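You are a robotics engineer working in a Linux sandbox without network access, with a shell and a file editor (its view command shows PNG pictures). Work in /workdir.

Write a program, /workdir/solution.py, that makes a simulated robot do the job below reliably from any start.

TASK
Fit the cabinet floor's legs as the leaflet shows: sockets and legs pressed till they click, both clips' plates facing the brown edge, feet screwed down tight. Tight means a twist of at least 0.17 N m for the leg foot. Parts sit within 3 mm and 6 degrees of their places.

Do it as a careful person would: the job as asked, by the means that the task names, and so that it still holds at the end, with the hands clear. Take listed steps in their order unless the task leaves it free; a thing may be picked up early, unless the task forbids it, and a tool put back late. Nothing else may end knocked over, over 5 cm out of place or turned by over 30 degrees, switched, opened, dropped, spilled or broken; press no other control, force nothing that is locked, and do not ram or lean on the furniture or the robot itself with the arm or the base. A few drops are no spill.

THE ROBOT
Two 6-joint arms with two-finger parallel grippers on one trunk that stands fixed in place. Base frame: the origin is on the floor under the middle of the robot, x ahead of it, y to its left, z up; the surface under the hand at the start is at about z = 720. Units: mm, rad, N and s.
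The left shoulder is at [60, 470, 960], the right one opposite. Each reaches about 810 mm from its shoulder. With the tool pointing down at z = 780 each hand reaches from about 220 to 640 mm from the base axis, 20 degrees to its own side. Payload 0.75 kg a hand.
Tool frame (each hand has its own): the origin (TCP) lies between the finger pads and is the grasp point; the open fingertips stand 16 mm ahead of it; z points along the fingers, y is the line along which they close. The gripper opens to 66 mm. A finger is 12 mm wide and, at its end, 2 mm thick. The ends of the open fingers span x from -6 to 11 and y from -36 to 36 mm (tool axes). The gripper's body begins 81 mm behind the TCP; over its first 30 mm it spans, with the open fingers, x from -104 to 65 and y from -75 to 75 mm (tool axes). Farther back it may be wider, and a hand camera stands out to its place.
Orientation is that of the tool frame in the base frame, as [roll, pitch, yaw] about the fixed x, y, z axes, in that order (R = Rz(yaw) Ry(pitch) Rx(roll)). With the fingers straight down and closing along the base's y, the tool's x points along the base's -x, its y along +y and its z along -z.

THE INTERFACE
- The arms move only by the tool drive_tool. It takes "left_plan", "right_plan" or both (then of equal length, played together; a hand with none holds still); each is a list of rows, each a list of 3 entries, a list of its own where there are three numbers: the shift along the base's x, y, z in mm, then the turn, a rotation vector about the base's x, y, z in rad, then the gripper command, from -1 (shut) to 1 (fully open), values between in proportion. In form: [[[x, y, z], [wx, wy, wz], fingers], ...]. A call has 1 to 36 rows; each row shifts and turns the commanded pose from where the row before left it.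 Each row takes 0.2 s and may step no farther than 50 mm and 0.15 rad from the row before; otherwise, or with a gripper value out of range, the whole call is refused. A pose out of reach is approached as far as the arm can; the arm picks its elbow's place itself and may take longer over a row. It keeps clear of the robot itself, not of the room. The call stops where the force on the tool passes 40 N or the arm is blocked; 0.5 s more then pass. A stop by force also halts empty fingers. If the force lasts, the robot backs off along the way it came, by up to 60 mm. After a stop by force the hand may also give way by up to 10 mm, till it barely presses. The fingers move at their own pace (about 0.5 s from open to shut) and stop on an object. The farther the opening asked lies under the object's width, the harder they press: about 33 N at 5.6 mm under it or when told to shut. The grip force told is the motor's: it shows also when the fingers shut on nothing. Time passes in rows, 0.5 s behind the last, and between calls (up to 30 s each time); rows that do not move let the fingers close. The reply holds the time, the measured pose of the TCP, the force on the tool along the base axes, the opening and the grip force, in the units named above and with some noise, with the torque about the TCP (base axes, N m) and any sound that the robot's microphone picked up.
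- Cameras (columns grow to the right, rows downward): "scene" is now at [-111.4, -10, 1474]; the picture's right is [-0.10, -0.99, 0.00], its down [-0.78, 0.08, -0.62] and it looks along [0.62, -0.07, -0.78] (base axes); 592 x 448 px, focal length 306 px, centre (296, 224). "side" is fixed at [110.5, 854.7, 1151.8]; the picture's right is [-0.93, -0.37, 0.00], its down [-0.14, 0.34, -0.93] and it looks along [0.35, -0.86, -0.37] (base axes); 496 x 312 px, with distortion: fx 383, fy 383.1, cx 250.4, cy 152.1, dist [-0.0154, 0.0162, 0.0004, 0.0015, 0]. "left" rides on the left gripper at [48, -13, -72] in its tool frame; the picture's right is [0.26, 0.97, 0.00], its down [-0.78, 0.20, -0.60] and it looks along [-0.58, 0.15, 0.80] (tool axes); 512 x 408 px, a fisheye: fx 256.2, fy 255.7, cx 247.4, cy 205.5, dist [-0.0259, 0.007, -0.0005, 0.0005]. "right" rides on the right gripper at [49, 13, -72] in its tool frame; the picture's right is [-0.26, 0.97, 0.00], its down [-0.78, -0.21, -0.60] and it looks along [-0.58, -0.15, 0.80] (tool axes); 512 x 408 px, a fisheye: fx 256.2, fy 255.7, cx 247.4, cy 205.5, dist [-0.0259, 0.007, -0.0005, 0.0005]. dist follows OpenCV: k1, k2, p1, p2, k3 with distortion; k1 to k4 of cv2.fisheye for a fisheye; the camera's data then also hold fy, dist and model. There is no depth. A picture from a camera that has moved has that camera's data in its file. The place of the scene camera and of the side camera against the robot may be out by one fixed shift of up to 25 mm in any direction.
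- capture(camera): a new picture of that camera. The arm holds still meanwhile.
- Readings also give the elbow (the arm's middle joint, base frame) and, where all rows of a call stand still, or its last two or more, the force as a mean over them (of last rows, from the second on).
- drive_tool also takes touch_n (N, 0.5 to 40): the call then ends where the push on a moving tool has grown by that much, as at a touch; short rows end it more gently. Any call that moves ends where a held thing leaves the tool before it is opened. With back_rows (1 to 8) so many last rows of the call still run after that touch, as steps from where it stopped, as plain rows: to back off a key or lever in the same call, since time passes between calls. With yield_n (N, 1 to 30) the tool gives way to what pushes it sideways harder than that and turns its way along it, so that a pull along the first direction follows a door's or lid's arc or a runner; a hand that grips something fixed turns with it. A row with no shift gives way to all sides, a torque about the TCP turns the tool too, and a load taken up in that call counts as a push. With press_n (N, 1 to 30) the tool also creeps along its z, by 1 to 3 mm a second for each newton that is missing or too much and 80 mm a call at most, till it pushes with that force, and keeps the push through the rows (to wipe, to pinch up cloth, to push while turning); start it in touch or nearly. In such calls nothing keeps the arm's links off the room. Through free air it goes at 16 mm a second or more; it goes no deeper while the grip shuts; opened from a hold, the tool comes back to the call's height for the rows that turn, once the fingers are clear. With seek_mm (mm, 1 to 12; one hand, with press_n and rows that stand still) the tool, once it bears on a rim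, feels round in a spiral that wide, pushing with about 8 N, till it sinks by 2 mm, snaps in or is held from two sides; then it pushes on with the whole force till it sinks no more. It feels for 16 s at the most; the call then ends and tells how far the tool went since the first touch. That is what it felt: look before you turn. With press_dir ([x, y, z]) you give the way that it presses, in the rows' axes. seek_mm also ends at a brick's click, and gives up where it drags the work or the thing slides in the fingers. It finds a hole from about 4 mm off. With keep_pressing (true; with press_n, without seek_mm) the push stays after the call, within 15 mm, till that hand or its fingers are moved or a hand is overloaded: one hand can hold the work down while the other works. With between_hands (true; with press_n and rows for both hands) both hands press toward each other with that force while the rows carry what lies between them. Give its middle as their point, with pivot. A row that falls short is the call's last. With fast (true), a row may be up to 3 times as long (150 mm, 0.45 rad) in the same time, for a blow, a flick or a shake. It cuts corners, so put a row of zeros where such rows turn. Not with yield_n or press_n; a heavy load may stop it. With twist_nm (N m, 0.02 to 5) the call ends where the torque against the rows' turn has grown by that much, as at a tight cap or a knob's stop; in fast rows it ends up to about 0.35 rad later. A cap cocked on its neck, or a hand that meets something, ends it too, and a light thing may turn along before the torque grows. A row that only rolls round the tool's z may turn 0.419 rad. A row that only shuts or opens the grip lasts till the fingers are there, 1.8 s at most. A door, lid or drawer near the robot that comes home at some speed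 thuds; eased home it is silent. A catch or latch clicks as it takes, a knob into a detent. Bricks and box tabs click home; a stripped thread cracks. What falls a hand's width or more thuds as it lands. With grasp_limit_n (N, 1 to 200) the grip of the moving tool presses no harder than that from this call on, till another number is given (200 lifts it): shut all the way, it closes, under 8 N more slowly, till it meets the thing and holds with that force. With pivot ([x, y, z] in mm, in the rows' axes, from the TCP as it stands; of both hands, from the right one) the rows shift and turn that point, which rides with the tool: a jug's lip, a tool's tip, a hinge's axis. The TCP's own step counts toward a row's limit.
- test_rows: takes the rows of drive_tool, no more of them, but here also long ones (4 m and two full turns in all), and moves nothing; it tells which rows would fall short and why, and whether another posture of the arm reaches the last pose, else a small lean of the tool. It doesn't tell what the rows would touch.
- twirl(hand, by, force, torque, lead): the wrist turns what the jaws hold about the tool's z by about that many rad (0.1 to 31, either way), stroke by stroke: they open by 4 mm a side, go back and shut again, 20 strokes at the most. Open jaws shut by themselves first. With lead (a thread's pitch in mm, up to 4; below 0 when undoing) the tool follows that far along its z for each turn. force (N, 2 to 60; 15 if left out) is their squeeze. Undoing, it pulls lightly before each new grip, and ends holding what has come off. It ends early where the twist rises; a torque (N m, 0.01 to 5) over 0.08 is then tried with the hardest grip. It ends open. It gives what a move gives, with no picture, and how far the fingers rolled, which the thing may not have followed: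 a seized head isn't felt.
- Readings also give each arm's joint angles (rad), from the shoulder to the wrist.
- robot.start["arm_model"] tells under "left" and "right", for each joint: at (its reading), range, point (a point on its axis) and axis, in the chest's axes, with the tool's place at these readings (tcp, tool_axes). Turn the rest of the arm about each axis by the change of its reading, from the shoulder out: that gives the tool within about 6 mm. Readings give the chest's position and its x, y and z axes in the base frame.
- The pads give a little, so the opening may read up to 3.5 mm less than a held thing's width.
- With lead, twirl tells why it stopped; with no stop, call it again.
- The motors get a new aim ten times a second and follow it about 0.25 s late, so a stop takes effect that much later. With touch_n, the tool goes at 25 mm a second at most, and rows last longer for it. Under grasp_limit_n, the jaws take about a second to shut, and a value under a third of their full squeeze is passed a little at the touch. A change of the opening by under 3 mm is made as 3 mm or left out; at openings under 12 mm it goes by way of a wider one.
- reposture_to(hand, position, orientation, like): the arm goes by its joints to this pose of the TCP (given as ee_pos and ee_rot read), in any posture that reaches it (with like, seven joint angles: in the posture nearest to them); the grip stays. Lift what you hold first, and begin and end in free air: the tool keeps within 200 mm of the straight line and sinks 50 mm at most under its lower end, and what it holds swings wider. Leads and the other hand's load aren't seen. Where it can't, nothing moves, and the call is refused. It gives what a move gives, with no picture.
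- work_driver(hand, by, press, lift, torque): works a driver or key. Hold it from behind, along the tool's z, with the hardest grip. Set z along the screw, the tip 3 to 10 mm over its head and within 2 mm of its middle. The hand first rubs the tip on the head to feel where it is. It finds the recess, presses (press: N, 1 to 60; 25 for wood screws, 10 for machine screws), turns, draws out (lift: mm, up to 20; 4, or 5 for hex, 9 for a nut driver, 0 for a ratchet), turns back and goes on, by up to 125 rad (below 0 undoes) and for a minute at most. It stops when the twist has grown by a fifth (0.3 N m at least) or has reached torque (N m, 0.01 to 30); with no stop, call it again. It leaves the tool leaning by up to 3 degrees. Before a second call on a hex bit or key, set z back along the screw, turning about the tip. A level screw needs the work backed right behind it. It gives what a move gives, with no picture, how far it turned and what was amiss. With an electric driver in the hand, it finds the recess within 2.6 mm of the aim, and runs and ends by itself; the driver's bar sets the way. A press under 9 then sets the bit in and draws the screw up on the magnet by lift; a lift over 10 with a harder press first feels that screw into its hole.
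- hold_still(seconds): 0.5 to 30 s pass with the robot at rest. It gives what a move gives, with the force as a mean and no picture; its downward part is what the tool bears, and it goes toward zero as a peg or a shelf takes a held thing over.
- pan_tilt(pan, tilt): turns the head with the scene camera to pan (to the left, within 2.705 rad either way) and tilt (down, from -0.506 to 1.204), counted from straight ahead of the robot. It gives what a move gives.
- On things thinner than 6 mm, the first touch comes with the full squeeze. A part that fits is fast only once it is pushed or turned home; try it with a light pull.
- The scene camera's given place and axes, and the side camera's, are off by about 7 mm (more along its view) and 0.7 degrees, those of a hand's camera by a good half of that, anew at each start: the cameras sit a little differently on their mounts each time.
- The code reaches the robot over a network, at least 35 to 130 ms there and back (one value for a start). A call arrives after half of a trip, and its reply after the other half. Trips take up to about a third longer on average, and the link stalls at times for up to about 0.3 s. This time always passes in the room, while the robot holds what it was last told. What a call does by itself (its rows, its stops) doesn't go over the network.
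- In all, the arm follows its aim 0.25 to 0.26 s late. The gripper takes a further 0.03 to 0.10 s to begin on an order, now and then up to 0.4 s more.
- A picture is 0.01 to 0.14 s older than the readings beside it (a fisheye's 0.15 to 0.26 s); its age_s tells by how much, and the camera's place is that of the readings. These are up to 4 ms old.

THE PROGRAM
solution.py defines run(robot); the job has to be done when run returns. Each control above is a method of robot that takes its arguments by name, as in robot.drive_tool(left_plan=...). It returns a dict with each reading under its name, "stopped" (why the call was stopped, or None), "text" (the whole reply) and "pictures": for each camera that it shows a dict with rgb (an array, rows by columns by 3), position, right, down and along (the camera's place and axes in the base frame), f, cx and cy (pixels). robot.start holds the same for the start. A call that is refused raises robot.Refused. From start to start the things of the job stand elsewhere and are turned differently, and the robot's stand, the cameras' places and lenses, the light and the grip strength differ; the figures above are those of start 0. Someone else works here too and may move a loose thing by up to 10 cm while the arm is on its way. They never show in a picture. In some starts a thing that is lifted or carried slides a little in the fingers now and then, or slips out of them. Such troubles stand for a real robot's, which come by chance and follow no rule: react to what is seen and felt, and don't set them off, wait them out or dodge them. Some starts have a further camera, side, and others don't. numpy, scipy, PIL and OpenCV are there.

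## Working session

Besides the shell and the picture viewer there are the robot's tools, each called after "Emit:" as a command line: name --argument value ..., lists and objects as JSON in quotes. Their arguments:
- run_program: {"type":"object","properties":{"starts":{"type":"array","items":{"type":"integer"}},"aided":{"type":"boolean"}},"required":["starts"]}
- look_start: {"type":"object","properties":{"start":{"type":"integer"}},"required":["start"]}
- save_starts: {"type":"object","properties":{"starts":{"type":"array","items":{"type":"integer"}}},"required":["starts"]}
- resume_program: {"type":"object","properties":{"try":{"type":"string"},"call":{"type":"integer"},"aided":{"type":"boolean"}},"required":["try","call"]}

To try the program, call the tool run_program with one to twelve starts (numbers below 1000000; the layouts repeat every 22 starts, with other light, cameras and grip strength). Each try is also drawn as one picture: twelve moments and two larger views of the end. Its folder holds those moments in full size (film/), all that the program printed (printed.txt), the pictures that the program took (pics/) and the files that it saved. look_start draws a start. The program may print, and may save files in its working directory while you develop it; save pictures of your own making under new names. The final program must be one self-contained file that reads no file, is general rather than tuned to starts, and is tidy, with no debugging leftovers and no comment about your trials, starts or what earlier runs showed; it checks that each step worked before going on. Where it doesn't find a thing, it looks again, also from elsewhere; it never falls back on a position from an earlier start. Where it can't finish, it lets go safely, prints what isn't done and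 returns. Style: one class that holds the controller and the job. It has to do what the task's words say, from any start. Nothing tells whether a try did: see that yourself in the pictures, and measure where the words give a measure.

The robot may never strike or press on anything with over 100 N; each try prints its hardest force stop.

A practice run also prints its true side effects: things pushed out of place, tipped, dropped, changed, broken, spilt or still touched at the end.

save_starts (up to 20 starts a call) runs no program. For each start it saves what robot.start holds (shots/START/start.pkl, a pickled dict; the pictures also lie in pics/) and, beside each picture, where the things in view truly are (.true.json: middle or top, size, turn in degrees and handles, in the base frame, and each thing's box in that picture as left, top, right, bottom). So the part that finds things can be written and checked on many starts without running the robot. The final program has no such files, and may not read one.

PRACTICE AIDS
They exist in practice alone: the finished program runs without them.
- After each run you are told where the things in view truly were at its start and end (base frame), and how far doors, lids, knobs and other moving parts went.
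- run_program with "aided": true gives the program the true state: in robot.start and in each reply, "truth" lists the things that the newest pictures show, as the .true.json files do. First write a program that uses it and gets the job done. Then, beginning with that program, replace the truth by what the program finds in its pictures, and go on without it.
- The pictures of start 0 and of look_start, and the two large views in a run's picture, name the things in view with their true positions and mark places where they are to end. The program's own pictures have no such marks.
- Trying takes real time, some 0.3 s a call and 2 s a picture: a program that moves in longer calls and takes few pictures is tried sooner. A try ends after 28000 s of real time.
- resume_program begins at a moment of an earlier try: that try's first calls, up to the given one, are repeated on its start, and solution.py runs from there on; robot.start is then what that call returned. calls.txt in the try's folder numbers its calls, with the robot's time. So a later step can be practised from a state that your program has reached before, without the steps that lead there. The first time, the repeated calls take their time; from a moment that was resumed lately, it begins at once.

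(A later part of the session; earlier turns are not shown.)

```bash
cd /workdir; cat dev/r3.py; cat dev/w1.py; cat tmp/dbg2.py; cat dev/mock.py; cat dev/mk.sh; cat dev/full.py
```

```text
import pickle,sys,numpy as np
L=pickle.load(open(f'/workdir/runs/{sys.argv[1]}/log.pkl','rb')); a,b=int(sys.argv[2]),int(sys.argv[3]); last=None
for i,(n,k,o) in enumerate(L):
    if not a<=i<=b or not o.get('truth') or 'time_s' not in o: continue
    tr=o['truth']; fl=[t for t in tr if t['name']=='cabinet floor']
    s=(str(fl[0]['centre'][:2])+' %g'%fl[0]['yaw'] if fl else '')+' | '+' | '.join('%s y%g t%g'%(t['centre'],t['yaw'],t['tilt']) for t in tr if any(w in t['name'] for w in sys.argv[4].split(',')))
    if s!=last: print(i,o['time_s'],s.replace('.0',''))
    last=s
import pickle,sys,numpy as np
np.set_printoptions(precision=1,suppress=True,linewidth=220)
L=pickle.load(open(f'/workdir/runs/{sys.argv[1]}/log.pkl','rb')); a,b=int(sys.argv[2]),int(sys.argv[3]); arm=sys.argv[4]
for i in range(a,b+1):
    n,k,o=L[i]
    if n=='capture': p=o['pictures'][arm] if arm in o['pictures'] else None; print(i,'capture',{k:v for k,v in (p or {}).items() if k in('position','age_s')}, o.get('time_s')); continue
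    rows=k.get(arm+'_plan')
    if rows is None: print(i,n,'other'); continue
    sh=np.sum([r[0] for r in rows],0); tr=np.sum([r[1] for r in rows],0)*57.3
    q=np.array(o[arm+'_joint angles'])*57.3
    print(i,'t%.1f'%o['time_s'],'n%d'%len(rows),'sh',sh,'tr',tr,'g%.1f'%rows[-1][2],'| pos',np.array(o[arm+'_ee_pos']),'q',q[[0,1,3,4,5,6]],'F',np.array(o[arm+'_ft_force']),'op',o[arm+'_opening'],(o['stopped'] or '')[:30],o.get('heard') or '')
pl=next(p for p in P if not p.done); print(pl.kind.name,pl.hole,'leaflet',J.leaflet.local[:3,3],J.leaflet.solid.high)
def named(part):
    B=[('table',BENCH[:1],J.floor),('board',BENCH[1:2],J.floor),('floor',BENCH[2:3],J.floor),('posts',BENCH[3:7],J.floor),('blocks',BENCH[7:],J.floor),('leaflet',[J.leaflet.solid],J.floor@J.leaflet.local)]
    B+=[(p.kind.name+str(p.hole),p.kind.solids,J.floor@p.local) for p in P if p.filled]+[('loose '+p.kind.name,p.kind.solids,p.T) for p in J.loose if p is not part]
    return [(n,solid_set([(s,T),([block([-3000]*3,[3000,3000,-2000])],pose())])) for n,s,T in B]
for part in J.loose:
    if part.kind is not pl.kind: continue
    print(pdesc(J,part),part.T[:3,3]); B=named(part)
    for arm in J.arms:
        g=part.kind.grasps; poses=part.T@g.T; e=J.effort(arm,poses,40); ok=np.flatnonzero(np.isfinite(e))
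        print(arm.name,'elbow off %.1f'%(arm.offsets[2]/DEG),'strain ok',np.isfinite(J.strain(arm,poses)).sum(),'effort ok',len(ok),'holds',len(J.holds(arm,part,True).T))
        if not len(ok): continue
        R=np.array([[np.min([J.room(o,poses[k][None]@pose(-b*Z),min(g.width[k]+11,66)) for b in (0,14,32,55)]) for n,o in B] for k in ok])
        for j in np.argsort(-R.min(1))[:5]:
            k=ok[j]; W=poses[k]; print('   w%.0f lean %.0f head %.0f slant %.2f %s e%.1f'%(g.width[k],angle_between(W[:3,2],-Z)/DEG,heading_of(W[:,2])/DEG,W[2,1],'hi' if W[2,0]>0 else 'lo',e[k]),[(B[i][0],round(R[j,i],1)) for i in np.argsort(R[j])[:3]])
# kinematic mock: python3 dev/mock.py run state 'code'
import sys,os,pickle
src=open('/workdir/solution.py').read(); os.makedirs('/workdir/tmp/mock',exist_ok=True); os.chdir('/workdir/tmp/mock'); open('out.txt','w').close()
exec(compile(src,'solution.py','exec'))
run_,n=sys.argv[1],int(sys.argv[2])
L=pickle.load(open(f'/workdir/runs/{run_}/log.pkl','rb'))
STATES=[pickle.load(open(f'/workdir/runs/{run_}/state{n}.pkl','rb'))]
class Mock:
    class Refused(Exception): pass
    def __init__(s):
        last=[o for _,_,o in L[:n+1] if 'left_ee_pos' in o][-1]; s.start={**L[0][2],**last,'pictures':{}}; s.state=dict(s.start); s.pic={c:p for _,_,o in L for c,p in (o.get('pictures') or {}).items()}; s.C={}; s.q={}; s.sh={}; s.turned=0; s.width=48.4
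        for h in('left','right'):
            s.sh[h]=np.round(np.add(s.start['arm_model'][h]['point'][1],s.start['chest position']))
            q=s.q[h]=solve(s.sh[h],pose(last[h+'_ee_pos'],Rotation.from_euler('xyz',last[h+'_ee_rot']).as_matrix())); s.C[h]=forward(s.sh[h],q-droop(s.sh[h],q))
    def drive_tool(s,twist_nm=None,grasp_limit_n=None,press_n=None,seek_mm=None,press_dir=None,**plans):
        stop=None
        for k,rows in plans.items():
            h=k[:-5]; assert 1<=len(rows)<=36
            for d,w,g in rows:
                assert norm(d)<=50 and norm(w)<=.15 and -1<=g<=1
                if twist_nm:
                    if s.turned>22.2: stop='torque grew'; s.C[h]=forward(s.sh[h],s.q[h]-droop(s.sh[h],s.q[h])); break
                    s.turned-=w[2]
                s.C[h]=nudged(s.C[h],np.r_[d,w]); c=solve(s.sh[h],s.C[h]); c=c+droop(s.sh[h],s.q[h]); s.q[h]=np.clip(s.q[h],c-PLAY,c+PLAY)
                s.state[h+'_opening']=(g+1)*33 if g>-1 else s.width
            T=forward(s.sh[h],s.q[h]); s.state[h+'_ee_pos']=T[:3,3].tolist(); s.state[h+'_ee_rot']=Rotation.from_matrix(T[:3,:3]).as_euler('xyz').tolist()
        return {**s.state,'stopped':stop,'heard':'snap'}
    def capture(s,camera): return {**s.state,'pictures':{camera:{**s.pic[camera],'rgb':np.full((408,512,3),90,np.uint8)}}}
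M=Mock(); r=Proxy(M); J=Exp(r); J.set_up(); P=J.places
exec(open(sys.argv[3]).read() if sys.argv[3].endswith(".py") else sys.argv[3]); print(open('out.txt').read())
#!/bin/bash
# mk.sh experiment.py [state.pkl ...]
cd /workdir
cat src/[a-z]_*.py dev/wrap.py dev/xtra.py dev/$1 > solution.py
shift
if [ -n "$1" ]; then python3 -c "
import sys
print('STATES=[pickle.loads(b) for b in %r]'%[open(f,'rb').read() for f in sys.argv[1:]])" "$@" >> solution.py; fi
python3 -m py_compile solution.py
def main(r,J):
    J.run()
```

```bash
cd /workdir; ls runs/026_start28; sed -n 1,400p runs/026_start28/out.txt | cut -c1-200 | awk 'NR>=1' | grep -n "" | sed -n 60,175p
```

```text
calls.txt
film
film.png
log.pkl
out.txt
pics
printed.txt
solution.py
state107.pkl
state114.pkl
state145.pkl
state153.pkl
state179.pkl
state185.pkl
state225.pkl
state235.pkl
state301.pkl
state306.pkl
state315.pkl
state324.pkl
state335.pkl
state352.pkl
state354.pkl
state356.pkl
state363.pkl
state371.pkl
state377.pkl
state396.pkl
state404.pkl
state422.pkl
state432.pkl
state441.pkl
state452.pkl
state471.pkl
state479.pkl
state495.pkl
state497.pkl
state507.pkl
state516.pkl
state525.pkl
state533.pkl
state546.pkl
state548.pkl
state555.pkl
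state564.pkl
state664.pkl
state67.pkl
state670.pkl
state679.pkl
state73.pkl
state750.pkl
state758.pkl
state770.pkl
state872.pkl
state880.pkl
state893.pkl
state959.pkl
state983.pkl
state987.pkl
views.pkl
60:[145] == socket 2  real 612 
61:[145]   next 1.1s left cost 1.2 socket(68 342 -1 t0 h-0 q2.0 k0.0) lean 20 op 60 -> goal [ 68. 140.   7.] tilt 0 tool head -45 lean 20
62:[153]   pick True score 0.81 [-0.92 -0.85  0.19 -0.16  0.09 -0.  ] 40.3
63:[153] == socket 2  real 633 held
64:[154]   hold 0.85 [ 0.76  0.21 -0.14 -0.21 -0.61  0.07]
65:[158]   pegs spin 10.5 doubt 1.0 merit 5.4 rival -2.8 score 0.68 True [ 1.   0.3 -0. ]
66:[158]   insert head -56 lean 19 strain 0.0
67:[161]   hold 0.76 [ 0.   -0.02 -0.05 -0.03  0.    0.01]
68:[161]   floor 0.90 29 [-0.45 -0.55 -0.93] [ 0.14  0.14 -0.31] 
69:[166]   home 5 [-0.3   0.61 -0.06] 0.1 el 64
70:[167]   sink 7 [-0.2   0.34 -1.27] F [-2.2  1.9  4.6]
71:[168]   sink 3 [-0.03 -0.61 -2.87] F [-3.7  0.7  7.5]
72:[169]   sink 3 [-0.24 -0.42 -4.07] F [-4.5  1.8  9.6]
73:[169]   inserted 4.1
74:[170]   push 6 [-0.79 -0.16  6.41] F [ 0.8 -1.9  5.4] 
75:[171]   push 11 [-0.67 -0.1   5.81] F [ 3.  -2.8 11.4] 
76:[172]   push 16 [-0.93  0.15  4.93] F [ 3.4 -0.8 16.9] 
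77:[173]   push 21 [-1.84  2.17  2.15] F [ 3.9 -1.4 21.7] 
78:[174]   push 26 [-1.45  1.69  0.97] F [ 7.8 -4.8 23.9] 
79:[175]   push 30 [-1.48  1.45 -0.01] F [ 9.7 -5.3 26.7] snap
80:[176]   push 0 [-1.54  1.28  0.15] F [-0.4  0.8 -2.3] 
81:[179]   floor 0.95 158 [-0.91  0.02  0.18] [-0.24  0.68 -0.58] MOVED
82:[179]   inspect 0.84 True [-0.06  0.2   0.38 -1.16 -0.95  0.05]
83:[179] == socket 0  real 788 
84:[179]   next 0.4s left cost 0.9 socket(-191 322 -15 t29 h-171 q1.7 k0.0) lean 20 op 60 -> goal [-68. 140.   7.] tilt 0 tool head -16 lean 20
85:[185]   pick True score 0.77 [-0.62 -3.26  2.04 -0.07  0.95  0.04] 40.9
86:[185] == socket 0  real 807 held
87:[186]   hold 0.79 [-1.32  0.11  0.08  0.51 -0.31 -0.18]
88:[190]   pegs spin -0.1 doubt 2.8 merit 9.3 rival 7.2 score 0.68 True [ 0.7  1.5 -1.2]
89:[194]   pegs spin 1.1 doubt 1.3 merit 8.6 rival -3.4 score 0.64 True [ 0.4  1.6 -1.2]
90:[194]   insert head -17 lean 20 strain 0.0
91:[197]   hold 0.78 [-0.01 -0.01  0.03 -0.06  0.22  0.02]
92:[197]   floor 0.90 123 [ 0.26 -1.85 -0.05] [ 0.07 -0.5   0.24] 
93:[204]   home 7 [ 0.55 -0.32 -0.09] 0.2 el 104
94:[205]   sink 7 [ 0.34  0.36 -2.4 ] F [-3.5  1.3  5.9]
95:[206]   sink 3 [ 0.77 -0.1  -4.  ] F [-2.9  1.5  8.4]
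96:[206]   inserted 4.0
97:[207]   push 6 [ 0.57 -0.01  6.57] F [ 2.1 -1.2  3.3] 
98:[208]   push 11 [0.23 0.28 6.16] F [ 2.1 -1.3 10.4] 
99:[209]   push 16 [-0.51  0.63  4.85] F [ 3.  -3.3 14.8] 
100:[210]   push 21 [-1.06  1.26  3.64] F [ 1.1 -1.9 19.9] 
101:[211]   push 26 [-1.76  1.2   2.24] F [ 5.2 -4.6 22.6] 
102:[212]   push 30 [-2.2   1.19  0.22] F [ 6.  -4.9 25.9] 
103:[213]   push 34 [-2.19  1.27 -0.07] F [ 5.5 -3.8 30.2] 
104:[214]   push 37 [-1.98  1.42 -0.77] F [ 6.9 -4.9 30.7] 
105:[215]   push 0 [-2.27  1.   -0.67] F [ 1.2 -0.6 -1.9] 
106:[216]   hold 0.79 [-2.26  0.03 -2.36 -0.33 -4.02  0.1 ]
107:[217]   push 6 [-1.13  0.87  2.17] F [ 1.4 -1.5  4.5] 
108:[218]   push 11 [-0.96  0.92  2.06] F [ 1.5 -1.9 11.1] 
109:[219]   push 16 [-0.96  0.92  1.96] F [ 1.6 -2.7 14.8] 
110:[220]   push 21 [-0.94  0.94  1.77] F [ 3.4 -2.3 18.4] 
111:[221]   push 26 [-1.1   0.83  1.15] F [ 6.3 -5.3 18.9] snap
112:[222]   push 0 [-1.26  0.57  1.17] F [-1.   0.1 -5.2] 
113:[225]   floor 0.89 245 [-0.77 -0.9   1.07] [-0.08  0.11  0.24] 
114:[225]   inspect 0.80 True [-0.6  -0.82  0.94  0.21 -0.22  0.23]
115:[225] == leg 3  real 1027 
116:[225]   next 0.5s right cost 4.1 leg(-48 -507 -14 t89 h170 q2.1 k0.7) lean 55 op 43 -> goal [  68. -140.   43.] tilt 0 tool head -1 lean 55
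117:[233]   !! right stopped in row 2 (right hand): the force on the tool passed its limit at 42 N (the readings are from after the stop); the commanded pose is now the measured one None [-9.4  0.9 10.3]
118:[235]   pick True score 0.77 [ 1.03  3.02 -0.31 -0.48 -2.63  0.26] 30.4
119:[235] == leg 3  real 1048 held
120:[235]   insert head -1 lean 55 strain 0.0
121:[238]   hold 0.76 [-0.17 -0.08  1.91 -0.06  0.38  0.09]
122:[238]   floor 0.91 70 [ 0.9   1.07 -0.28] [ 0.49 -0.06  0.86] MOVED
123:[242]   home 4 [-0.27  0.07 -0.06] 0.3 el 76
124:[243]   sink 7 [ 0.29  1.13 -0.76] F [-5.7 -6.   4.7]
125:[244]   sink 3 [ 2.42  1.43 -0.43] F [-5.8 -3.9  8.2]
126:[245]   !! right stopped in row 3 (right hand): it sank and bears again, or is held from two sides; the commanded pose is now the measured one None [-2.5 -0.5  2.9]
127:[245]   seek [  6.9    1.93 -18.2 ] F [-2.5 -0.5  2.9]  [0.1, -1.3, -18.4]
128:[246]   hold 0.49 [ 2.27 -0.2  -1.11  0.23  5.   -0.39]
129:[246]   inserted 19.8
130:[247]   push 6 [ 0.53  0.45 -1.45] F [-0.2  0.6  8.4] 
131:[248]   push 11 [ 0.25  0.57 -1.55] F [ 2.3  1.8 13.6] 
132:[249]   push 16 [ 0.26  0.48 -1.65] F [ 1.8  1.6 20.2] 
133:[250]   push 21 [ 0.23  0.48 -1.75] F [ 2.3  2.2 25.8] 
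134:[251]   push 26 [ 0.28  0.54 -1.95] F [ 2.6  1.7 31.5] 
135:[252]   push 30 [ 0.05  0.42 -1.96] F [ 4.2  3.  32.6] 
136:[253]   push 34 [-0.7   0.59 -3.48] F [ 6.8  3.3 33.2] 
137:[254]   push 37 [-0.82  0.15 -5.1 ] F [ 6.2  3.5 34.7] 
138:[255]   push 0 [-0.52  0.4  -3.65] F [ 0.4 -0.4 -0.7] 
139:[256]   hold 0.51 [-1.1  -0.16 -2.81  0.35  2.71 -0.67]
140:[257]   push 6 [-2.6   0.53 -2.15] F [0.5 1.  8.6] 
141:[258]   push 11 [-2.61  0.22 -2.24] F [ 1.9 -0.4 15.1] 
142:[259]   push 16 [-2.71  0.2  -2.24] F [ 2.9  1.3 19.9] 
143:[260]   push 21 [-2.52  0.12 -2.44] F [ 4.4  1.6 24.4] 
144:[261]   push 26 [-2.19 -0.18 -2.65] F [ 4.4  2.2 29.8] 
145:[262]   push 30 [-2.34 -0.17 -2.86] F [ 6.   2.9 31.6] 
146:[263]   push 34 [-2.49 -0.03 -3.16] F [ 8.4  5.2 33. ] 
147:[264]   push 37 [-3.16  0.19 -4.78] F [ 8.9  6.5 34.2] 
148:[265]   push 0 [-2.23  1.09 -3.74] F [ 0.3  0.2 -0.2] 
149:[266]   hold 0.51 [-3.2   0.09 -2.47  0.13 10.69 -0.31]
150:[269]   hold 0.75 [ -2.     0.02   2.76  -0.16 -11.98   0.41]
151:[269]   floor 0.92 62 [ 1.25  0.42 -1.32] [ 0.5  -0.42  0.06] 
152:[269]   insert head 75 lean 62 strain 0.0
153:[273]   hold 0.81 [-0.15 -0.05  0.04 -0.16  1.4   0.32]
154:[273]   floor 0.78 212 [-1.12 -1.02 -1.21] [-0.01  0.27 -0.13] 
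155:[276]   home 3 [ 0.54 -0.2  -0.19] 0.3 el 76
156:[277]   sink 7 [ 0.73  0.51 -1.61] F [-5.3 -3.2  3.9]
157:[278]   sink 3 [ 2.09  1.13 -1.58] F [-7.3 -4.5  5.8]
158:[279]   sink 3 [ 2.48  1.65 -1.46] F [-4.8 -4.3  7.2]
159:[280]   !! right stopped in row 3 (right hand): it sank and bears again, or is held from two sides; the commanded pose is now the measured one None [-1.8 -1.   4.9]
160:[280]   seek [  3.47   3.83 -18.81] F [-1.8 -1.   4.9]  [-0.6, -0.1, -18.2]
161:[281]   hold 0.44 [ 1.82  0.39 -0.42 -0.25  1.88  0.54]
162:[281]   inserted 20.4
163:[282]   push 6 [ 1.37  1.   -1.86] F [-1.7 -0.3 10.5] 
164:[283]   push 11 [ 1.37  0.9  -2.06] F [-1.1 -0.8 15.2] 
165:[284]   push 16 [ 1.33  0.53 -2.28] F [ 1.1 -0.9 21.1] 
166:[285]   push 21 [ 1.32  0.51 -2.29] F [ 0.1  0.  26.3] 
167:[286]   push 26 [ 1.23  0.28 -2.52] F [ 0.2  0.4 32. ] 
168:[287]   push 30 [ 1.15 -0.06 -2.83] F [ 3.5  3.3 33. ] 
169:[288]   push 34 [ 1.26 -0.27 -3.94] F [ 5.3  3.5 34.7] 
170:[289]   push 37 [ 1.01 -1.31 -7.63] F [ 8.8  6.  34.6] 
171:[290]   push 0 [ 0.91 -1.02 -7.13] F [-2.  -0.1  1.5] 
172:[291]   hold 0.46 [-4.26 -0.47 -6.34 -0.22 11.98  0.62]
173:[294]   hold 0.75 [ -3.19   0.3    4.66  -0.13 -11.58   0.41]
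174:[294]   floor 0.86 226 [-0.75 -0.3  -1.86] [-0.08  0.4  -0.1 ] 
175:[294]   put right cost 1.0 held lean 65 op 0 -> goal [-65. -40.  16.] tilt 90 tool head -164 lean 25
```

```bash
cd /workdir; sed -n 176,260p runs/026_start28/out.txt | cut -c1-200; python3 dev/r3.py 026_start28 0 1000 socket | cut -c1-260 | awk 'NR%1==0' | tail -60
```

```text
[296]   hold 0.80 [ 0.13  0.1  -0.02  0.1  -0.73 -0.21]
[301]   stock ~clip(-166 -107 -15 t22 h-143 q2.3 k0.0)
[301] == leg 3  real 1350 
[301]   examine leg(-63 -40 17 t91 h-165 q0.8 k0.7) 0
[304]   -> leg(-62 -42 17 t91 h14 q2.0 k0.2)
[304]   next 8.5s left cost 1.2 leg(-29 403 1 t91 h-143 q1.8 k1.1) lean 80 op 50 -> goal [-65.  40.  16.] tilt 90 tool head -150 lean 10
[306]   pick False score 0.38 [-0.64 -1.94 -3.27 -3.68  4.93  0.25] 49.9
[306] == leg 3  real 1382 
[306]   examine leg(-30 401 -3 t84 h-143 q0.5 k1.1) 0
[308]   -> leg(-33 400 -6 t87 h-143 q1.8 k2.1)
[308]   next 13.0s left cost 1.8 leg(153 463 -8 t77 h-88 q2.1 k1.5) lean 80 op 50 -> goal [-65.  40.  16.] tilt 90 tool head -150 lean 10
[315]   pick True score 0.82 [-1.38  0.24 -0.96 -0.22 -0.11 -0.44] 30.4
[315] == leg 3  real 1421 held
[315]   put left cost 1.1 held lean 80 op 0 -> goal [-65.  40.  16.] tilt 90 tool head -150 lean 10
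[317]   hold 0.77 [ 0.13 -0.02 -0.65 -0.03  1.52  0.2 ]
[324] == leg 3  real 1448 
[324]   next 0.7s right cost 2.4 leg(-63 35 15 t87 h-151 q1.5 k1.5) lean 35 op 50 -> goal [  68. -140.   43.] tilt 0 tool head 15 lean 35
[335]   pick True score 0.89 [-1.37  3.07  1.    1.17 -2.06  0.43] 30.7
[335] == leg 3  real 1490 held
[335]   insert head 15 lean 35 strain 0.0
[338]   hold 0.74 [ 0.89 -0.23 -0.68  0.45  1.   -0.33]
[338]   floor 0.95 129 [ 0.67 -0.9  -0.76] [ 0.41 -0.11  0.09] 
[340]   hold 0.79 [ 0.1  -0.08 -0.04  0.04  0.16 -0.03]
[340]   floor 0.94 126 [ 0.77 -0.72 -0.66] [ 0.33 -0.09  0.05] 
[342]   home 2 [-0.46 -0.23  0.09] 0.1 el 69
[343]   sink 7 [-0.65  0.12 -4.01] F [0.9 0.2 0.6]
[344]   sink 3 [-1.14 -0.22 -7.91] F [ 0.8 -0.1  1. ]
[344]   inserted 7.9
[346]   push 6 [-2.18 -0.39  1.98] F [3.3 1.9 4.2] 
[347]   push 11 [-1.95 -0.49  1.17] F [ 0.6  0.5 13.6] 
[348]   push 16 [-0.86 -0.23  0.59] F [ 3.6  2.2 18.6] snap
[349]   push 0 [-0.76 -0.13  0.69] F [0.7 1.6 2. ] 
[352]   floor 0.83 259 [ 0.49 -1.01 -0.04] [0.46 0.34 0.17] 
[352]   inspect 0.59 True [-0.22 -1.44  0.2   0.24  0.03  0.17]
[352] == leg 1  real 1564 
[352]   next 7.6s right cost 2.0 leg(-62 -42 17 t91 h14 q2.0 k0.2) lean 110 op 50 -> goal [ -70. -330.   -2.] tilt 90 tool head -255 lean 20
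[352]   examine leg(-62 -42 17 t91 h14 q2.0 k0.2) 0
[354]   -> leg(-62 -42 17 t91 h14 q2.0 k0.2)
[354] == leg 1  real 1581 
[354]   next 6.9s right cost 2.0 leg(-62 -42 17 t91 h14 q2.0 k0.2) lean 110 op 50 -> goal [ -70. -330.   -2.] tilt 90 tool head -255 lean 20
[354]   examine leg(-62 -42 17 t91 h14 q2.0 k0.2) 1
[356]   -> leg(-62 -42 17 t91 h14 q2.0 k0.2)
[356] == leg 1  real 1596 
[356]   next 6.2s right cost 2.0 leg(-62 -42 17 t91 h14 q2.0 k0.2) lean 110 op 50 -> goal [ -70. -330.   -2.] tilt 90 tool head -255 lean 20
[363]   pick True score 0.81 [-1.05  1.36  0.35 -0.18  0.72  0.33] 30.1
[363] == leg 1  real 1618 held
[363]   put right cost 1.6 held lean 110 op 0 -> goal [ -70. -330.   -2.] tilt 90 tool head -240 lean 20
[365]   hold 0.61 [ 0.62 -0.06  1.21 -0.14 -1.28 -0.42]
[371] == leg 1  real 1641 
[371]   next 0.9s right cost 0.9 leg(-69 -332 -3 t88 h120 q2.0 k1.1) lean 45 op 50 -> goal [ -68. -140.   43.] tilt 0 tool head 0 lean 45
[377]   pick True score 0.71 [ 1.15  1.55  0.48 -1.34 -0.79 -0.02] 30.7
[377] == leg 1  real 1657 held
[377]   insert head 0 lean 45 strain 0.0
[380]   hold 0.81 [-0.08  0.19 -1.3  -0.83  0.69  0.85]
[380]   floor 0.87 141 [0.49 0.23 0.11] [0.62 0.34 0.16] 
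[382]   hold 0.80 [-0.03  0.02  0.06 -0.09 -0.03  0.1 ]
[382]   floor 0.83 148 [0.42 0.33 0.3 ] [0.57 0.17 0.26] 
[386]   home 4 [0.06 0.29 1.19] 0.4 el 97
[387]   sink 7 [-0.23  0.05 -4.23] F [-0.6 -1.3  0.4]
[387]   inserted 4.2
[389]   push 6 [0.12 0.18 1.65] F [0.  0.5 4.2] 
[390]   push 11 [-0.07  0.07  1.44] F [ 0.5  0.1 13. ] 
[391]   push 16 [-0.07  0.03  1.34] F [ 1.8  1.2 17.2] 
[392]   push 21 [ 0.25 -0.1   0.15] F [ 6.7  4.9 20.2] snap
[393]   push 0 [ 0.06 -0.03  0.34] F [ 1.5  1.6 -4.6] 
[396]   floor 0.77 341 [0.86 0.64 0.16] [ 0.52  0.02 -0.09] 
[396]   inspect 0.68 True [ 0.59  0.27  0.81  0.5  -1.05 -0.12]
[396] == leg 2  real 1735 
[396]   next 0.4s left cost 3.7 leg(-33 400 -6 t87 h-143 q1.8 k2.1) lean 60hi op 50 -> goal [ 68. 140.  43.] tilt 0 tool head -255 lean 60
[404]   pick True score 0.53 [ 2.84  0.65  2.71  1.22 -1.59  0.08] 30.4
[404] == leg 2  real 1754 held
[404]   insert head -255 lean 60 strain 0.0
[407]   hold 0.87 [ 0.64  0.18 -1.33 -0.13 -0.12 -0.22]
[407]   floor 0.84 291 [ 1.07 -1.05 -0.79] [-0.18  0.18 -0.51] 
[414]   home 7 [1.25 1.16 0.23] 0.5 el 83
[415]   sink 7 [ 0.36  1.01 -5.16] F [-2.3  1.   1.4]
[415]   inserted 5.2
[417]   push 6 [0.3  1.01 2.25] F [ 1.5 -0.2  8.9] 
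[418]   push 11 [-0.63  0.7   1.08] F [ 2.4 -3.  12.8] snap
[419]   push 0 [-0.53  0.78  0.99] F [ 0.7  0.7 -2.6] 
[422]   floor 0.82 414 [ 0.64 -0.87 -0.76] [-0.12  0.09 -0.46] 
[422]   inspect 0.74 True [ 0.17  0.15 -0.22 -0.85 -0.5  -0.45]
[422] == leg 0  real 1821 
[422]   next 1.9s right cost 2.5 leg(-186 -407 -14 t103 h-157 q1.9 k2.2) lean 110hi op 50 -> goal [-65. -40.  16.] tilt 90 tool head -105 lean 20
[432]   pick True score 0.71 [-1.03 -0.47  3.34  0.58 -0.74 -1.04] 30.4
583 1335.5 [506, 39] -91 | [444, 180, 756] y-91 t0 | [578, -102, 757] y-91 t0 | [580, 179, 757] y89 t1 | [442, -101, 757] y89 t0
602 1394.5 [506, 39] -91 | [444, 180, 756] y-91 t0 | [577, -102, 757] y-91 t1 | [580, 179, 757] y89 t1 | [442, -101, 757] y89 t0
603 1403.0 [506, 39] -91 | [444, 180, 756] y-91 t0 | [578, -102, 757] y-91 t2 | [580, 179, 757] y89 t1 | [441, -101, 757] y89 t0
604 1404.0 [506, 39] -91 | [444, 180, 756] y-91 t0 | [578, -102, 757] y-91 t1 | [580, 179, 757] y89 t1 | [441, -101, 757] y89 t0
620 1460.2 [506, 39] -91 | [444, 180, 756] y-91 t0 | [578, -102, 757] y-91 t1 | [580, 179, 757] y89 t1 | [442, -101, 757] y89 t0
630 1493.4 [506, 39] -91 | [444, 180, 756] y-91 t0 | [577, -102, 757] y-91 t1 | [580, 179, 757] y89 t1 | [441, -101, 757] y89 t0
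635 1505.2 [506, 39] -91 | [444, 180, 756] y-91 t0 | [578, -102, 757] y-91 t1 | [580, 179, 757] y89 t1 | [441, -101, 757] y89 t0
636 1513.0 [506, 39] -91 | [444, 180, 756] y-91 t0 | [577, -102, 757] y-91 t0 | [580, 179, 757] y89 t1 | [441, -101, 757] y89 t0
641 1524.6 [506, 39] -91 | [444, 180, 756] y-91 t0 | [577, -102, 757] y-91 t1 | [580, 179, 757] y89 t1 | [441, -101, 757] y89 t0
642 1533.3 [506, 39] -91 | [444, 180, 756] y-91 t0 | [577, -102, 757] y-91 t0 | [580, 179, 757] y89 t1 | [441, -100, 757] y89 t0
652 1568.3 [506, 39] -91 | [445, 180, 756] y-91 t0 | [578, -101, 757] y-91 t1 | [581, 179, 757] y89 t1 | [442, -100, 757] y89 t0
658 1582.4 [506, 39] -91 | [445, 180, 756] y-91 t0 | [578, -101, 757] y-90 t1 | [581, 179, 757] y89 t1 | [442, -100, 757] y89 t0
665 1594.8  | [445, 180, 756] y-91 t0 | [578, -101, 757] y-90 t1 | [581, 179, 757] y89 t1 | [442, -100, 757] y89 t0
671 1604.7 [506, 39] -91 | [445, 180, 756] y-91 t0 | [578, -101, 757] y-90 t1 | [581, 179, 757] y89 t1 | [442, -100, 757] y89 t0
678 1617.3 [506, 39] -91 | [445, 180, 756] y-91 t0 | [578, -101, 757] y-91 t1 | [581, 179, 757] y89 t1 | [442, -100, 757] y89 t0
679 1618.7 [506, 39] -90 | [445, 180, 756] y-90 t0 | [578, -101, 757] y-90 t1 | [581, 179, 757] y90 t1 | [442, -100, 757] y89 t1
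680 1621.2 [506, 39] -90 | [445, 180, 756] y-90 t0 | [578, -101, 757] y-90 t1 | [581, 179, 757] y90 t1 | [442, -100, 757] y90 t1
687 1642.6 [506, 39] -90 | [445, 180, 756] y-90 t0 | [578, -101, 757] y-90 t1 | [581, 179, 757] y90 t1 | [443, -100, 758] y89 t2
695 1667.0 [506, 39] -90 | [445, 180, 756] y-90 t0 | [578, -101, 757] y-90 t1 | [581, 179, 757] y90 t1 | [442, -100, 758] y90 t1
696 1674.3 [506, 39] -90 | [445, 180, 756] y-90 t0 | [578, -101, 757] y-90 t1 | [581, 179, 757] y90 t1 | [443, -101, 758] y89 t2
706 1709.9 [506, 39] -90 | [445, 180, 756] y-90 t0 | [578, -101, 757] y-90 t1 | [581, 179, 757] y90 t1 | [442, -101, 757] y89 t2
714 1734.9 [506, 39] -90 | [445, 180, 756] y-90 t0 | [578, -101, 757] y-90 t1 | [581, 179, 757] y90 t1 | [443, -101, 757] y89 t2
715 1742.1 [506, 39] -90 | [445, 180, 756] y-90 t0 | [578, -101, 757] y-90 t1 | [581, 179, 757] y90 t1 | [442, -100, 757] y89 t1
723 1771.3 [508, 38] -90 | [445, 179, 758] y-90 t2 | [581, -101, 768] y-90 t3 | [581, 179, 758] y90 t3 | [446, -101, 768] y90 t2
724 1772.3 [508, 38] -90 | [445, 178, 756] y-90 t0 | [581, -102, 757] y-90 t0 | [581, 179, 757] y90 t1 | [445, -102, 757] y90 t1
729 1788.8 [508, 38] -90 | [445, 178, 756] y-90 t0 | [581, -102, 757] y-90 t0 | [581, 179, 757] y90 t1 | [446, -102, 757] y90 t1
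730 1796.0 [508, 38] -90 | [445, 178, 756] y-90 t0 | [581, -102, 757] y-90 t0 | [581, 179, 757] y90 t1 | [445, -102, 757] y90 t0
737 1821.1 [508, 38] -90 | [445, 178, 756] y-90 t0 | [581, -102, 757] y-90 t0 | [581, 179, 757] y90 t1 | [446, -102, 757] y90 t1
745 1846.6 [508, 38] -90 | [445, 178, 756] y-90 t0 | [581, -102, 757] y-90 t0 | [581, 179, 757] y90 t1 | [445, -102, 757] y90 t0
751 1858.2  | [445, 178, 756] y-90 t0 | [581, -102, 757] y-90 t0 | [581, 179, 757] y90 t1 | [445, -102, 757] y90 t0
759 1873.5 [508, 38] -90 | [445, 178, 756] y-90 t0 | [581, -102, 757] y-90 t0 | [581, 179, 757] y90 t1 | [445, -102, 757] y90 t0
768 1887.7 [508, 38] -90 | [445, 179, 756] y-90 t0 | [581, -102, 757] y-90 t0 | [581, 179, 757] y90 t1 | [445, -102, 757] y90 t0
778 1911.9 [508, 38] -90 | [444, 179, 756] y-90 t0 | [581, -102, 757] y-90 t0 | [581, 179, 758] y90 t2 | [445, -102, 757] y90 t0
786 1931.4 [508, 38] -90 | [444, 179, 756] y-90 t0 | [581, -102, 757] y-90 t0 | [580, 179, 758] y90 t2 | [445, -102, 757] y90 t0
787 1939.3 [508, 38] -90 | [444, 179, 756] y-90 t0 | [581, -102, 757] y-90 t0 | [580, 179, 758] y90 t1 | [445, -102, 757] y90 t0
803 1985.5 [508, 38] -90 | [444, 179, 756] y-90 t0 | [581, -102, 757] y-90 t0 | [580, 179, 758] y90 t2 | [445, -102, 757] y90 t0
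804 1993.4 [508, 38] -90 | [444, 179, 756] y-90 t0 | [581, -102, 757] y-90 t0 | [580, 179, 757] y90 t1 | [445, -102, 757] y90 t0
824 2053.5 [508, 38] -90 | [444, 179, 756] y-90 t0 | [581, -101, 757] y-90 t0 | [580, 180, 757] y90 t2 | [445, -102, 757] y90 t0
825 2062.9 [507, 39] -90 | [443, 179, 756] y-90 t0 | [581, -101, 757] y-90 t0 | [580, 180, 758] y90 t2 | [445, -102, 757] y90 t0
834 2090.5 [507, 39] -90 | [443, 179, 756] y-90 t0 | [581, -101, 757] y-90 t0 | [579, 180, 758] y90 t2 | [445, -102, 757] y90 t0
847 2132.4 [507, 39] -90 | [443, 179, 756] y-90 t0 | [581, -101, 757] y-90 t0 | [579, 180, 758] y91 t3 | [445, -102, 757] y90 t0
848 2133.2 [507, 39] -90 | [443, 179, 756] y-90 t0 | [581, -101, 757] y-90 t0 | [579, 180, 758] y91 t2 | [445, -102, 757] y90 t0
867 2189.7 [507, 39] -89 | [442, 179, 756] y-89 t0 | [581, -101, 757] y-89 t0 | [579, 180, 758] y91 t2 | [445, -102, 757] y91 t0
873 2200.4  | [442, 179, 756] y-89 t0 | [581, -101, 757] y-89 t0 | [579, 180, 758] y91 t2 | [445, -102, 757] y91 t0
881 2211.9 [507, 39] -89 | [442, 179, 756] y-89 t0 | [581, -101, 757] y-89 t0 | [579, 180, 758] y91 t2 | [445, -102, 757] y91 t0
893 2236.8 [507, 39] -89 | [442, 179, 757] y-89 t0 | [581, -101, 757] y-89 t0 | [578, 180, 758] y91 t2 | [445, -102, 757] y91 t0
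905 2270.2 [507, 39] -89 | [442, 179, 757] y-89 t1 | [581, -101, 757] y-89 t0 | [578, 180, 758] y91 t2 | [445, -102, 757] y91 t0
906 2271.2 [507, 39] -89 | [442, 179, 757] y-89 t0 | [581, -101, 757] y-89 t0 | [578, 180, 758] y91 t2 | [445, -102, 757] y91 t0
911 2287.5 [507, 39] -89 | [442, 179, 757] y-89 t1 | [581, -101, 757] y-89 t0 | [578, 180, 758] y91 t2 | [445, -102, 757] y91 t0
912 2294.7 [505, 40] -89 | [439, 179, 757] y-89 t1 | [581, -99, 757] y-89 t0 | [575, 182, 758] y91 t2 | [445, -102, 757] y91 t0
935 2374.7 [504, 40] -89 | [438, 179, 757] y-89 t1 | [581, -99, 757] y-89 t0 | [574, 182, 758] y91 t2 | [445, -102, 757] y91 t0
946 2409.6 [504, 40] -89 | [438, 179, 757] y-89 t1 | [580, -99, 757] y-89 t0 | [574, 182, 758] y91 t2 | [445, -102, 757] y91 t0
947 2419.1 [504, 40] -89 | [437, 179, 757] y-89 t1 | [580, -99, 757] y-89 t0 | [574, 182, 758] y91 t2 | [444, -102, 757] y91 t0
948 2427.0 [503, 40] -88 | [435, 179, 757] y-88 t1 | [580, -98, 757] y-88 t0 | [572, 183, 758] y92 t2 | [444, -102, 757] y92 t0
960 2451.6  | [435, 179, 757] y-88 t1 | [580, -98, 757] y-88 t0 | [572, 183, 758] y92 t2 | [444, -102, 757] y92 t0
961 2458.8 [503, 40] -88 | [435, 179, 757] y-88 t1 | [580, -98, 757] y-88 t0 | [572, 183, 758] y92 t2 | [444, -102, 757] y92 t0
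968 2473.9 [503, 40] -88 | [435, 179, 757] y-88 t1 | [580, -98, 757] y-88 t0 | [572, 183, 758] y92 t2 | [444, -102, 757] y92 t1
984 2509.2  | [435, 179, 757] y-88 t1 | [580, -98, 757] y-88 t0 | [572, 183, 758] y92 t2 | [444, -102, 757] y92 t1
985 2515.8 [503, 40] -88 | [435, 179, 757] y-88 t1 | [580, -98, 757] y-88 t0 | [572, 183, 758] y92 t2 | [444, -102, 757] y92 t1
987 2522.2  | [435, 179, 757] y-88 t1 | [580, -98, 757] y-88 t0 | [572, 183, 758] y92 t2 | [444, -102, 757] y92 t1
```

```bash
cd /workdir; python3 dev/w1.py 026_start28 228 235 right | cut -c1-260; python3 dev/w1.py 026_start28 243 248 right | cut -c1-260;python3 dev/w1.py 026_start28 498 508 left | cut -c1-260; python3 dev/w1.py 026_start28 498 508 right | cut -c1-260; cat dev/xtra.py | head -120
```

```text
228 capture {'position': array([ 413.4, -426.1,  869.1]), 'age_s': 0.184} None
229 t541.8 n4 sh [ 16.2  -7.7 -18.4] tr [-0.5 -3.6 -0.2] g0.3 | pos [ 421.6 -446.7  761. ] q [  20.4   26.6  137.4 -107.3   33.2  -51.1] F [-1.8  0.   1.3] op 42.8  
230 t543.2 n4 sh [ 16.7  -9.9 -20.8] tr [ 0.1 -0.4 -0.2] g0.3 | pos [ 436.9 -456.3  741.9] q [  17.8   31.8  134.4 -113.7   33.9  -46.3] F [-10.4  -0.5  11.5] op 41.9  
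231 t544.3 n2 sh [ 0.4  0.5 -2.8] tr [0.5 0.8 0. ] g0.3 | pos [ 437.4 -456.2  741.5] q [  17.8   31.8  134.1 -112.5   33.6  -47.6] F [-16.1   0.3  23.5] op 41.2  
232 t545.3 n2 sh [ 1.  -0.1 -1.4] tr [ 0.4 -0.1  0.2] g0.3 | pos [ 437.5 -455.8  740.8] q [  17.6   31.8  134.  -112.9   33.3  -47.2] F [-24.8   1.   29.6] op 40.3  
233 t546.4 n2 sh [ 0.6 -0.8 -0.8] tr [ 0.  -0.1  0.1] g0.3 | pos [ 437.1 -456.3  741.6] q [  17.7   31.7  134.2 -112.8   33.5  -47.2] F [-9.4  0.9 10.3] op 41.9 stopped in row 2 (right hand): 
234 t548.0 n1 sh [0 0 0] tr [0. 0. 0.] g-1.0 | pos [ 437.  -455.8  741.5] q [  17.7   31.7  134.2 -112.9   33.4  -47.2] F [-1.3  0.1  3. ] op 30.4  
235 t549.8 n6 sh [-1.3 -0.  42.8] tr [ 0.2 -0.1 -0. ] g-1.0 | pos [ 435.1 -455.7  778.5] q [  17.7   23.5  135.8 -102.5   31.   -59.7] F [ 1.3  0.  -3.3] op 30.4  
243 t574.2 n8 sh [ 0.1  0.1 -7. ] tr [0. 0. 0.] g-1.0 | pos [575.4 -97.9 836.7] q [ 46.8  48.   76.1 -76.3  38.6 105. ] F [-5.7 -6.   4.7] op 30.4  
244 t575.6 n4 sh [ 0.  0. -3.] tr [0. 0. 0.] g-1.0 | pos [577.1 -97.5 837. ] q [ 46.8  48.2  75.9 -77.1  38.6 105.4] F [-5.8 -3.9  8.2] op 30.4  
245 t581.2 n3 sh [0 0 0] tr [0. 0. 0.] g-1.0 | pos [577.3 -98.3 818.9] q [ 47.   50.4  78.4 -90.   38.6 119.3] F [-2.5 -0.5  2.9] op 30.4 stopped in row 3 (right hand): 
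246 capture {'position': array([490.7, -85.2, 812.9]), 'age_s': 0.189} None
247 t583.2 n5 sh [ -5.8  -4.1 -20.4] tr [-1.1  1.8 -1.2] g-1.0 | pos [576.  -98.8 818.8] q [ 47.3  50.6  78.2 -89.2  39.5 118.8] F [-0.2  0.6  8.4] op 30.4  
248 t584.8 n5 sh [ -4.8  -3.5 -11.8] tr [-0.3  1.3 -0.3] g-1.0 | pos [575.7 -98.6 818.7] q [ 47.3  50.6  78.2 -89.2  39.6 118.8] F [ 2.3  1.8 13.6] op 30.4  
498 drive_tool other
499 t1145.3 n21 sh [ 198.3 -277.  -369.1] tr [  11.7   24.9 -131.1] g0.6 | pos [476.  277.  802.9] q [ 24.   36.5  86.7   2.4  62.3 -89.5] F [-2.4  1.1  0.7] op 51.8  
500 capture {'position': array([490. , 325.3, 874.1]), 'age_s': 0.198} None
501 t1147.1 n4 sh [ -8.3   6.1 -25.4] tr [-6.1  0.5  0.9] g0.6 | pos [470.9 279.4 780.5] q [ 21.4  36.7  91.8   9.6  54.6 -96.4] F [ 0.6 -0.4  0.7] op 51.8  
502 t1148.5 n4 sh [ -3.6  -4.2 -27.9] tr [ 0.1  0.3 -0. ] g0.6 | pos [469.7 279.  761.7] q [ 21.6  38.9  92.    9.7  52.3 -96.4] F [-4.   4.1 20.1] op 53.0  
503 t1149.5 n2 sh [-1.5 -1.8 -9.1] tr [-0.   0.1  0. ] g0.6 | pos [470.8 278.9 761.6] q [ 21.6  38.9  92.1   9.8  52.  -96.2] F [-7.7  7.6 36.6] op 54.6  
504 t1150.5 n2 sh [-2.6 -1.7 -9. ] tr [-0.   0.5 -0.3] g0.6 | pos [470.7 278.9 762.1] q [ 21.5  38.9  92.1   9.8  52.1 -96. ] F [ 0.8  0.9 -0.8] op 64.2 stopped in row 2 (left hand):  
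505 t1151.6 n2 sh [ -6.5  -1.5 -16.2] tr [ 0.3  1.1 -0.6] g0.6 | pos [471.  278.9 762. ] q [ 21.5  38.9  92.1   9.9  51.9 -96.2] F [-6.5  5.1 24.2] op 53.6  
506 t1152.4 n1 sh [0 0 0] tr [0. 0. 0.] g0.6 | pos [471.  278.9 761.9] q [ 21.5  38.9  92.1   9.9  51.9 -96.2] F [-5.4  5.  22.7] op 53.6  
507 t1154.4 n7 sh [ 9.3  3.5 53.2] tr [-0.5 -1.5  0.2] g0.6 | pos [467.6 280.5 788.4] q [ 21.5  35.6  92.    9.3  56.2 -96. ] F [ 0.4  0.6 -2.6] op 52.1  
508 t1160.0 n16 sh [ 4.2 12.5 19.4] tr [13.3  0.2 92.4] g-0.0 | pos [474.7 296.4 808. ] q [23.6 33.8 90.6 -2.3 59.9  5.7] F [ 0.4 -0.3 -1.7] op 31.9  
498 t1140.4 n28 sh [-113.5 -457.6  342.8] tr [  4.7  13.7 -20.1] g1.0 | pos [ 285.5 -553.8 1166.2] q [-19.9 -31.6 100.6  -0.6  91.4  -0.1] F [ 0.9 -0.8  1.4] op 66.0  
499 drive_tool other
500 capture {} None
501 drive_tool other
502 drive_tool other
503 drive_tool other
504 drive_tool other
505 drive_tool other
506 drive_tool other
507 drive_tool other
508 drive_tool other

import sys,functools
VIEWS=[]; REAL=time.time()
def D(v): return np.asarray(v)*[1,1,1,57.3,57.3,57.3]
def pdesc(J,p):
    T=inverse(J.floor)@p.T
    return '%s(%.0f %.0f %.0f t%.0f h%.0f q%.1f k%.1f)'%(p.kind.name,*T[:3,3],angle_between(T[:3,2],Z)/DEG,heading_of(T[:,2] if abs(T[2,2])<.99 else T[:,0])/DEG,getattr(p,'quality',0),p.known)
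def rdesc(J,r):
    if r is None: return None
    G=r.grasp; W=r.goal@G
    return '%s cost %.1f %s lean %.0f%s op %.0f -> goal %s tilt %.0f tool head %.0f lean %.0f'%(r.arm.name,r.cost,'held' if r.part is r.arm.held else pdesc(J,r.part),angle_between(G[:3,2],-Z)/DEG,'' if G[2,0]<=1e-6 else 'hi',r.opening,np.round(apply(inverse(J.floor),r.goal[:3,3])),angle_between(r.goal[:3,2],Z)/DEG,heading_of(W[:,1])/DEG-90,angle_between(W[:3,2],-Z)/DEG)
def flat(o):
    if isinstance(o,Record):
        if any(o is k for k in KINDS): return ('K',o.name)
        return ('R',{k:flat(v) for k,v in vars(o).items()})
    if isinstance(o,list): return [flat(v) for v in o]
    return o
def unflat(o):
    if isinstance(o,tuple) and len(o)==2 and isinstance(o[0],str):
        return [k for k in KINDS if k.name==o[1]][0] if o[0]=='K' else Record(**{k:unflat(v) for k,v in o[1].items()})
    if isinstance(o,list): return [unflat(v) for v in o]
    return o
_fit=fit_pose; LAST=[None]; FITS=[]
def fit_pose(*a,**k): LAST[0]=_fit(*a,**k); FITS.append(LAST[0]); del FITS[:-40]; return LAST[0]
_pegs=sight_pegs
def sight_pegs(view,T):
    p=_pegs(view,T); say('  pegs spin %.1f doubt %.1f merit %.1f rival %.1f score %.2f'%(p.spin/DEG,p.doubt/DEG,p.merit,p.rival,p.fit.score),p.clear,np.round(p.fit.T[:3,3]-T[:3,3],1)); note(('socket',p.fit.T),('prior',T)); return p
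def note(*things):
    if VIEWS: VIEWS[-1][6].extend(things)
class Exp(LegFitter):
    depth=0
    def dump(s):
        pickle.dump(dict(floor=s.floor,leaflet=flat(s.leaflet),arms=flat(s.arms),places=[(p.filled,p.done) for p in s.places],loose=flat(s.loose),last_seen=s.last_seen),open('state%d.pkl'%(len(LOG)-1),'wb'))
        save(); pickle.dump((VIEWS,s.floor),open('views.pkl','wb'))
    def restore(s,d):
        s.floor=d['floor']; s.leaflet=unflat(d['leaflet']); s.loose=[Record(**{'looks':0,**vars(p),'misses':p.misses or []}) for p in unflat(d['loose'])]; s.last_seen=d['last_seen']
        for a,v in zip(s.arms,unflat(d['arms'])): vars(a).update(vars(v))
        for a in s.arms:
            if a.held: a.held=Record(**{'firm':True,'looks':0,'clicked':False,**vars(a.held)})
        for p,f in zip(s.places,d['places']): p.filled,p.done=f
        s.take_in(s.robot.start)
    def look(s,arm):
        v=LegFitter.look(s,arm); f=sys._getframe(1); names=[]
        while f and len(names)<2:
            if f.f_code.co_name not in names: names.append(f.f_code.co_name)
            f=f.f_back
        VIEWS.append((len(LOG)-1,arm.name,v.tool,v.T,arm.opening,'/'.join(names),[])); return v
    def set_up(s):
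        if 'STATES' in globals(): s.restore(min(STATES,key=lambda d:sum(norm(a.q-v.q) for a,v in zip(s.arms,unflat(d['arms']))))); return True
        ok=LegFitter.set_up(s); say('setup',ok,s.floor[:3,3],' '.join(pdesc(s,p) for p in s.loose)); return ok
    def advance(s,pl):
        s.dump(); say('== %s %d  real %.0f'%(pl.kind.name,pl.hole,time.time()-REAL),'held' if any(a.held for a in s.arms) else '')
        try: return LegFitter.advance(s,pl)
        except RuntimeError as e: say('SETBACK',e); raise
    def drive(s,arm,rows,**k):
        o=LegFitter.drive(s,arm,rows,**k)
        if o['stopped'] and 'torque grew' not in o['stopped'] or o.get('heard') not in (None,'snap'): say('  !!',arm.name,o['stopped'],o.get('heard'),arm.force)
        return o
    def take_stock(s,arm):
        old=[(p,p.T,p.kind) for p in s.loose]; v=LegFitter.take_stock(s,arm)
        ch=['-'+pdesc(s,p) for p,T,k in old if not s.is_loose(p)]+['+'+pdesc(s,p) for p in s.loose if not any(p is o[0] for o in old)]+['~'+pdesc(s,p) for p,T,k in old if s.is_loose(p) and (p.kind is not k or norm(p.T[:3,3]-T[:3,3])>6 or abs(p.T[:3,2]@T[:3,2])<.97)]
        note(*[(p.kind.name,p.T) for p in s.loose])
        if ch and hasattr(s,'began'): say('  stock',' '.join(ch))
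        return v
    def examine(s,part,attempt): say('  examine',pdesc(s,part),attempt); LegFitter.examine(s,part,attempt); say('  ->',pdesc(s,part))
    def search(s,*a,**k): say('  search'); LegFitter.search(s,*a,**k); say('  searched short',s.shortfall())
    def plan_next(s,pl):
        s.began=1; t=time.time(); r=LegFitter.plan_next(s,pl); say('  next %.1fs'%(time.time()-t),rdesc(s,r)); return r
    def put_down(s,r): say('  put',rdesc(s,r)); LegFitter.put_down(s,r)
    def pick(s,r):
        T=r.part.T; ok=LegFitter.pick(s,r); say('  pick',ok,'score %.2f'%LAST[0].score,D(difference(r.part.T,T)),r.arm.opening); return ok
    def check_hold(s,arm):
        T=arm.held.T; v=LegFitter.check_hold(s,arm); f=next((f for f in FITS if f.T is arm.held.T),LAST[0])
        say('  hold %.2f'%f.score,D(difference(arm.held.T,T))); note((arm.held.kind.name,v.tool@arm.held.T)); return v
    def locate_floor(s,v):
        F=s.floor; T=LegFitter.locate_floor(s,v); f=LAST[0]; c=v.tool[:3,3]*[1,1,0]+[0,0,750]
        say('  floor %.2f %d'%(f.score,f.count),apply(T@inverse(F),c)-c,rotvec(T@inverse(F))/DEG,'MOVED' if s.floor is not F else ''); note(('floor',T)); return T
    def insert(s,pl,spin):
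        W=s.floor@pl.local@spin@inverse(pl.arm.held.T); say('  insert head %.0f lean %.0f strain %.1f'%(heading_of(W[:,1])/DEG-90,angle_between(W[:3,2],-Z)/DEG,s.strain(pl.arm,W)))
        g=LegFitter.insert(s,pl,spin); say('  inserted',None if g is None else '%.1f'%(pl.kind.entry-s.height_over(pl.arm,g))); return g
    def settle(s,arm,goal,within=.8,tries=5):
        n=len(LOG); e=LegFitter.settle(s,arm,goal,within,tries)
        if within<.8: say('  settle %.1f in %d'%(e,len(LOG)-n))
        return e
    def align(s,pl,spin): s.seat=LegFitter.align(s,pl,spin); return s.seat
    def push(s,arm,axes,force):
        o=LegFitter.push(s,arm,axes,force); d=(s.tool(arm)@arm.held.T-s.seat)[:3,3]; say('  push',force,d,'F',arm.force,o.get('heard') or ''); return o
    def inspect(s,pl):
        d=LegFitter.inspect(s,pl); say('  inspect %.2f'%LAST[0].score,d,D(difference(LAST[0].T,s.floor@pl.local))); note((pl.kind.name,LAST[0].T)); return d
    def home_in(s,arm,goal,tip,*a,**k):
        n=len(LOG); e=LegFitter.home_in(s,arm,goal,tip,*a,**k); say('  home',len(LOG)-n,apply(s.tool(arm),tip)-apply(goal,tip),'%.1f'%(norm(difference(s.tool(arm),goal)[3:])/DEG),'el %.0f'%(arm.q[2]/DEG)); s.homed=goal,tip; return e
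    def sink(s,arm,by,rows):
        o=LegFitter.sink(s,arm,by,rows); goal,tip=s.homed; say('  sink',by,apply(s.tool(arm),tip)-apply(goal,tip)+2.5*Z,'F',arm.force); return o
    def feel_in(s,arm):
        LegFitter.feel_in(s,arm); goal,tip=s.homed; o=LOG[-1][2]; say('  seek',apply(s.tool(arm),tip)-apply(goal,tip)+2.5*Z,'F',arm.force,o.get('heard') or '',o.get('the %s tool went since the first touch'%arm.name))
    def orbit(s,arm,axis,hold,a,b,*x,**k):
        o=LegFitter.orbit(s,arm,axis,hold,a,b,*x,**k)
        if 'twist_nm' in k or 'step' in k:
            C=s.tool(arm)@inverse(hold); say('  stroke %.0f of %.0f lean %.0f'%(wrap(a-heading_of((inverse(axis)@C)[:,0])-1.5)/DEG+1.5/DEG,(a-b)/DEG,angle_between(hold[:3,2],-Z)/DEG),C[:3,3]-axis[:3,3],'tilt %.1f'%(angle_between(C[:3,2],axis[:3,2])/DEG),'F',arm.force,'Mz',o[arm.name+'_wrist_torque'][2],'op',arm.opening,'STOP' if o['stopped'] else '')
        return o
    def sight_foot(s,pl,foot):
        del FITS[:]; T,h=LegFitter.sight_foot(s,pl,foot); say('  foot height %.1f score %.2f'%(h,FITS[0].score),'shift',T[:3,3]-foot[:3,3]); note(('foot',T)); return T,h
    def sight_clip(s,pl):
        T,a=LegFitter.sight_clip(s,pl); say('  clip',None if a is None else '%.1f'%(a/DEG),T[:3,3],[ (t['centre'],t['yaw']) for t in s.robot.truth if ('clip' in t['name'] and norm(t['centre']-T[:3,3])<30) or 'floor' in t['name']]); note(('clip',T@spun(a or 0))); return T,a
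    def square_clip(s,pl): s.dump(); say('== square',pl.hole,'real %.0f'%(time.time()-REAL)); return LegFitter.square_clip(s,pl)
def run(robot):
    r=Proxy(robot); J=Exp(r)
    try: main(r,J)
    except Exception: traceback.print_exc(); say('CRASH',traceback.format_exc()[-600:])
    finally: J.dump()
```

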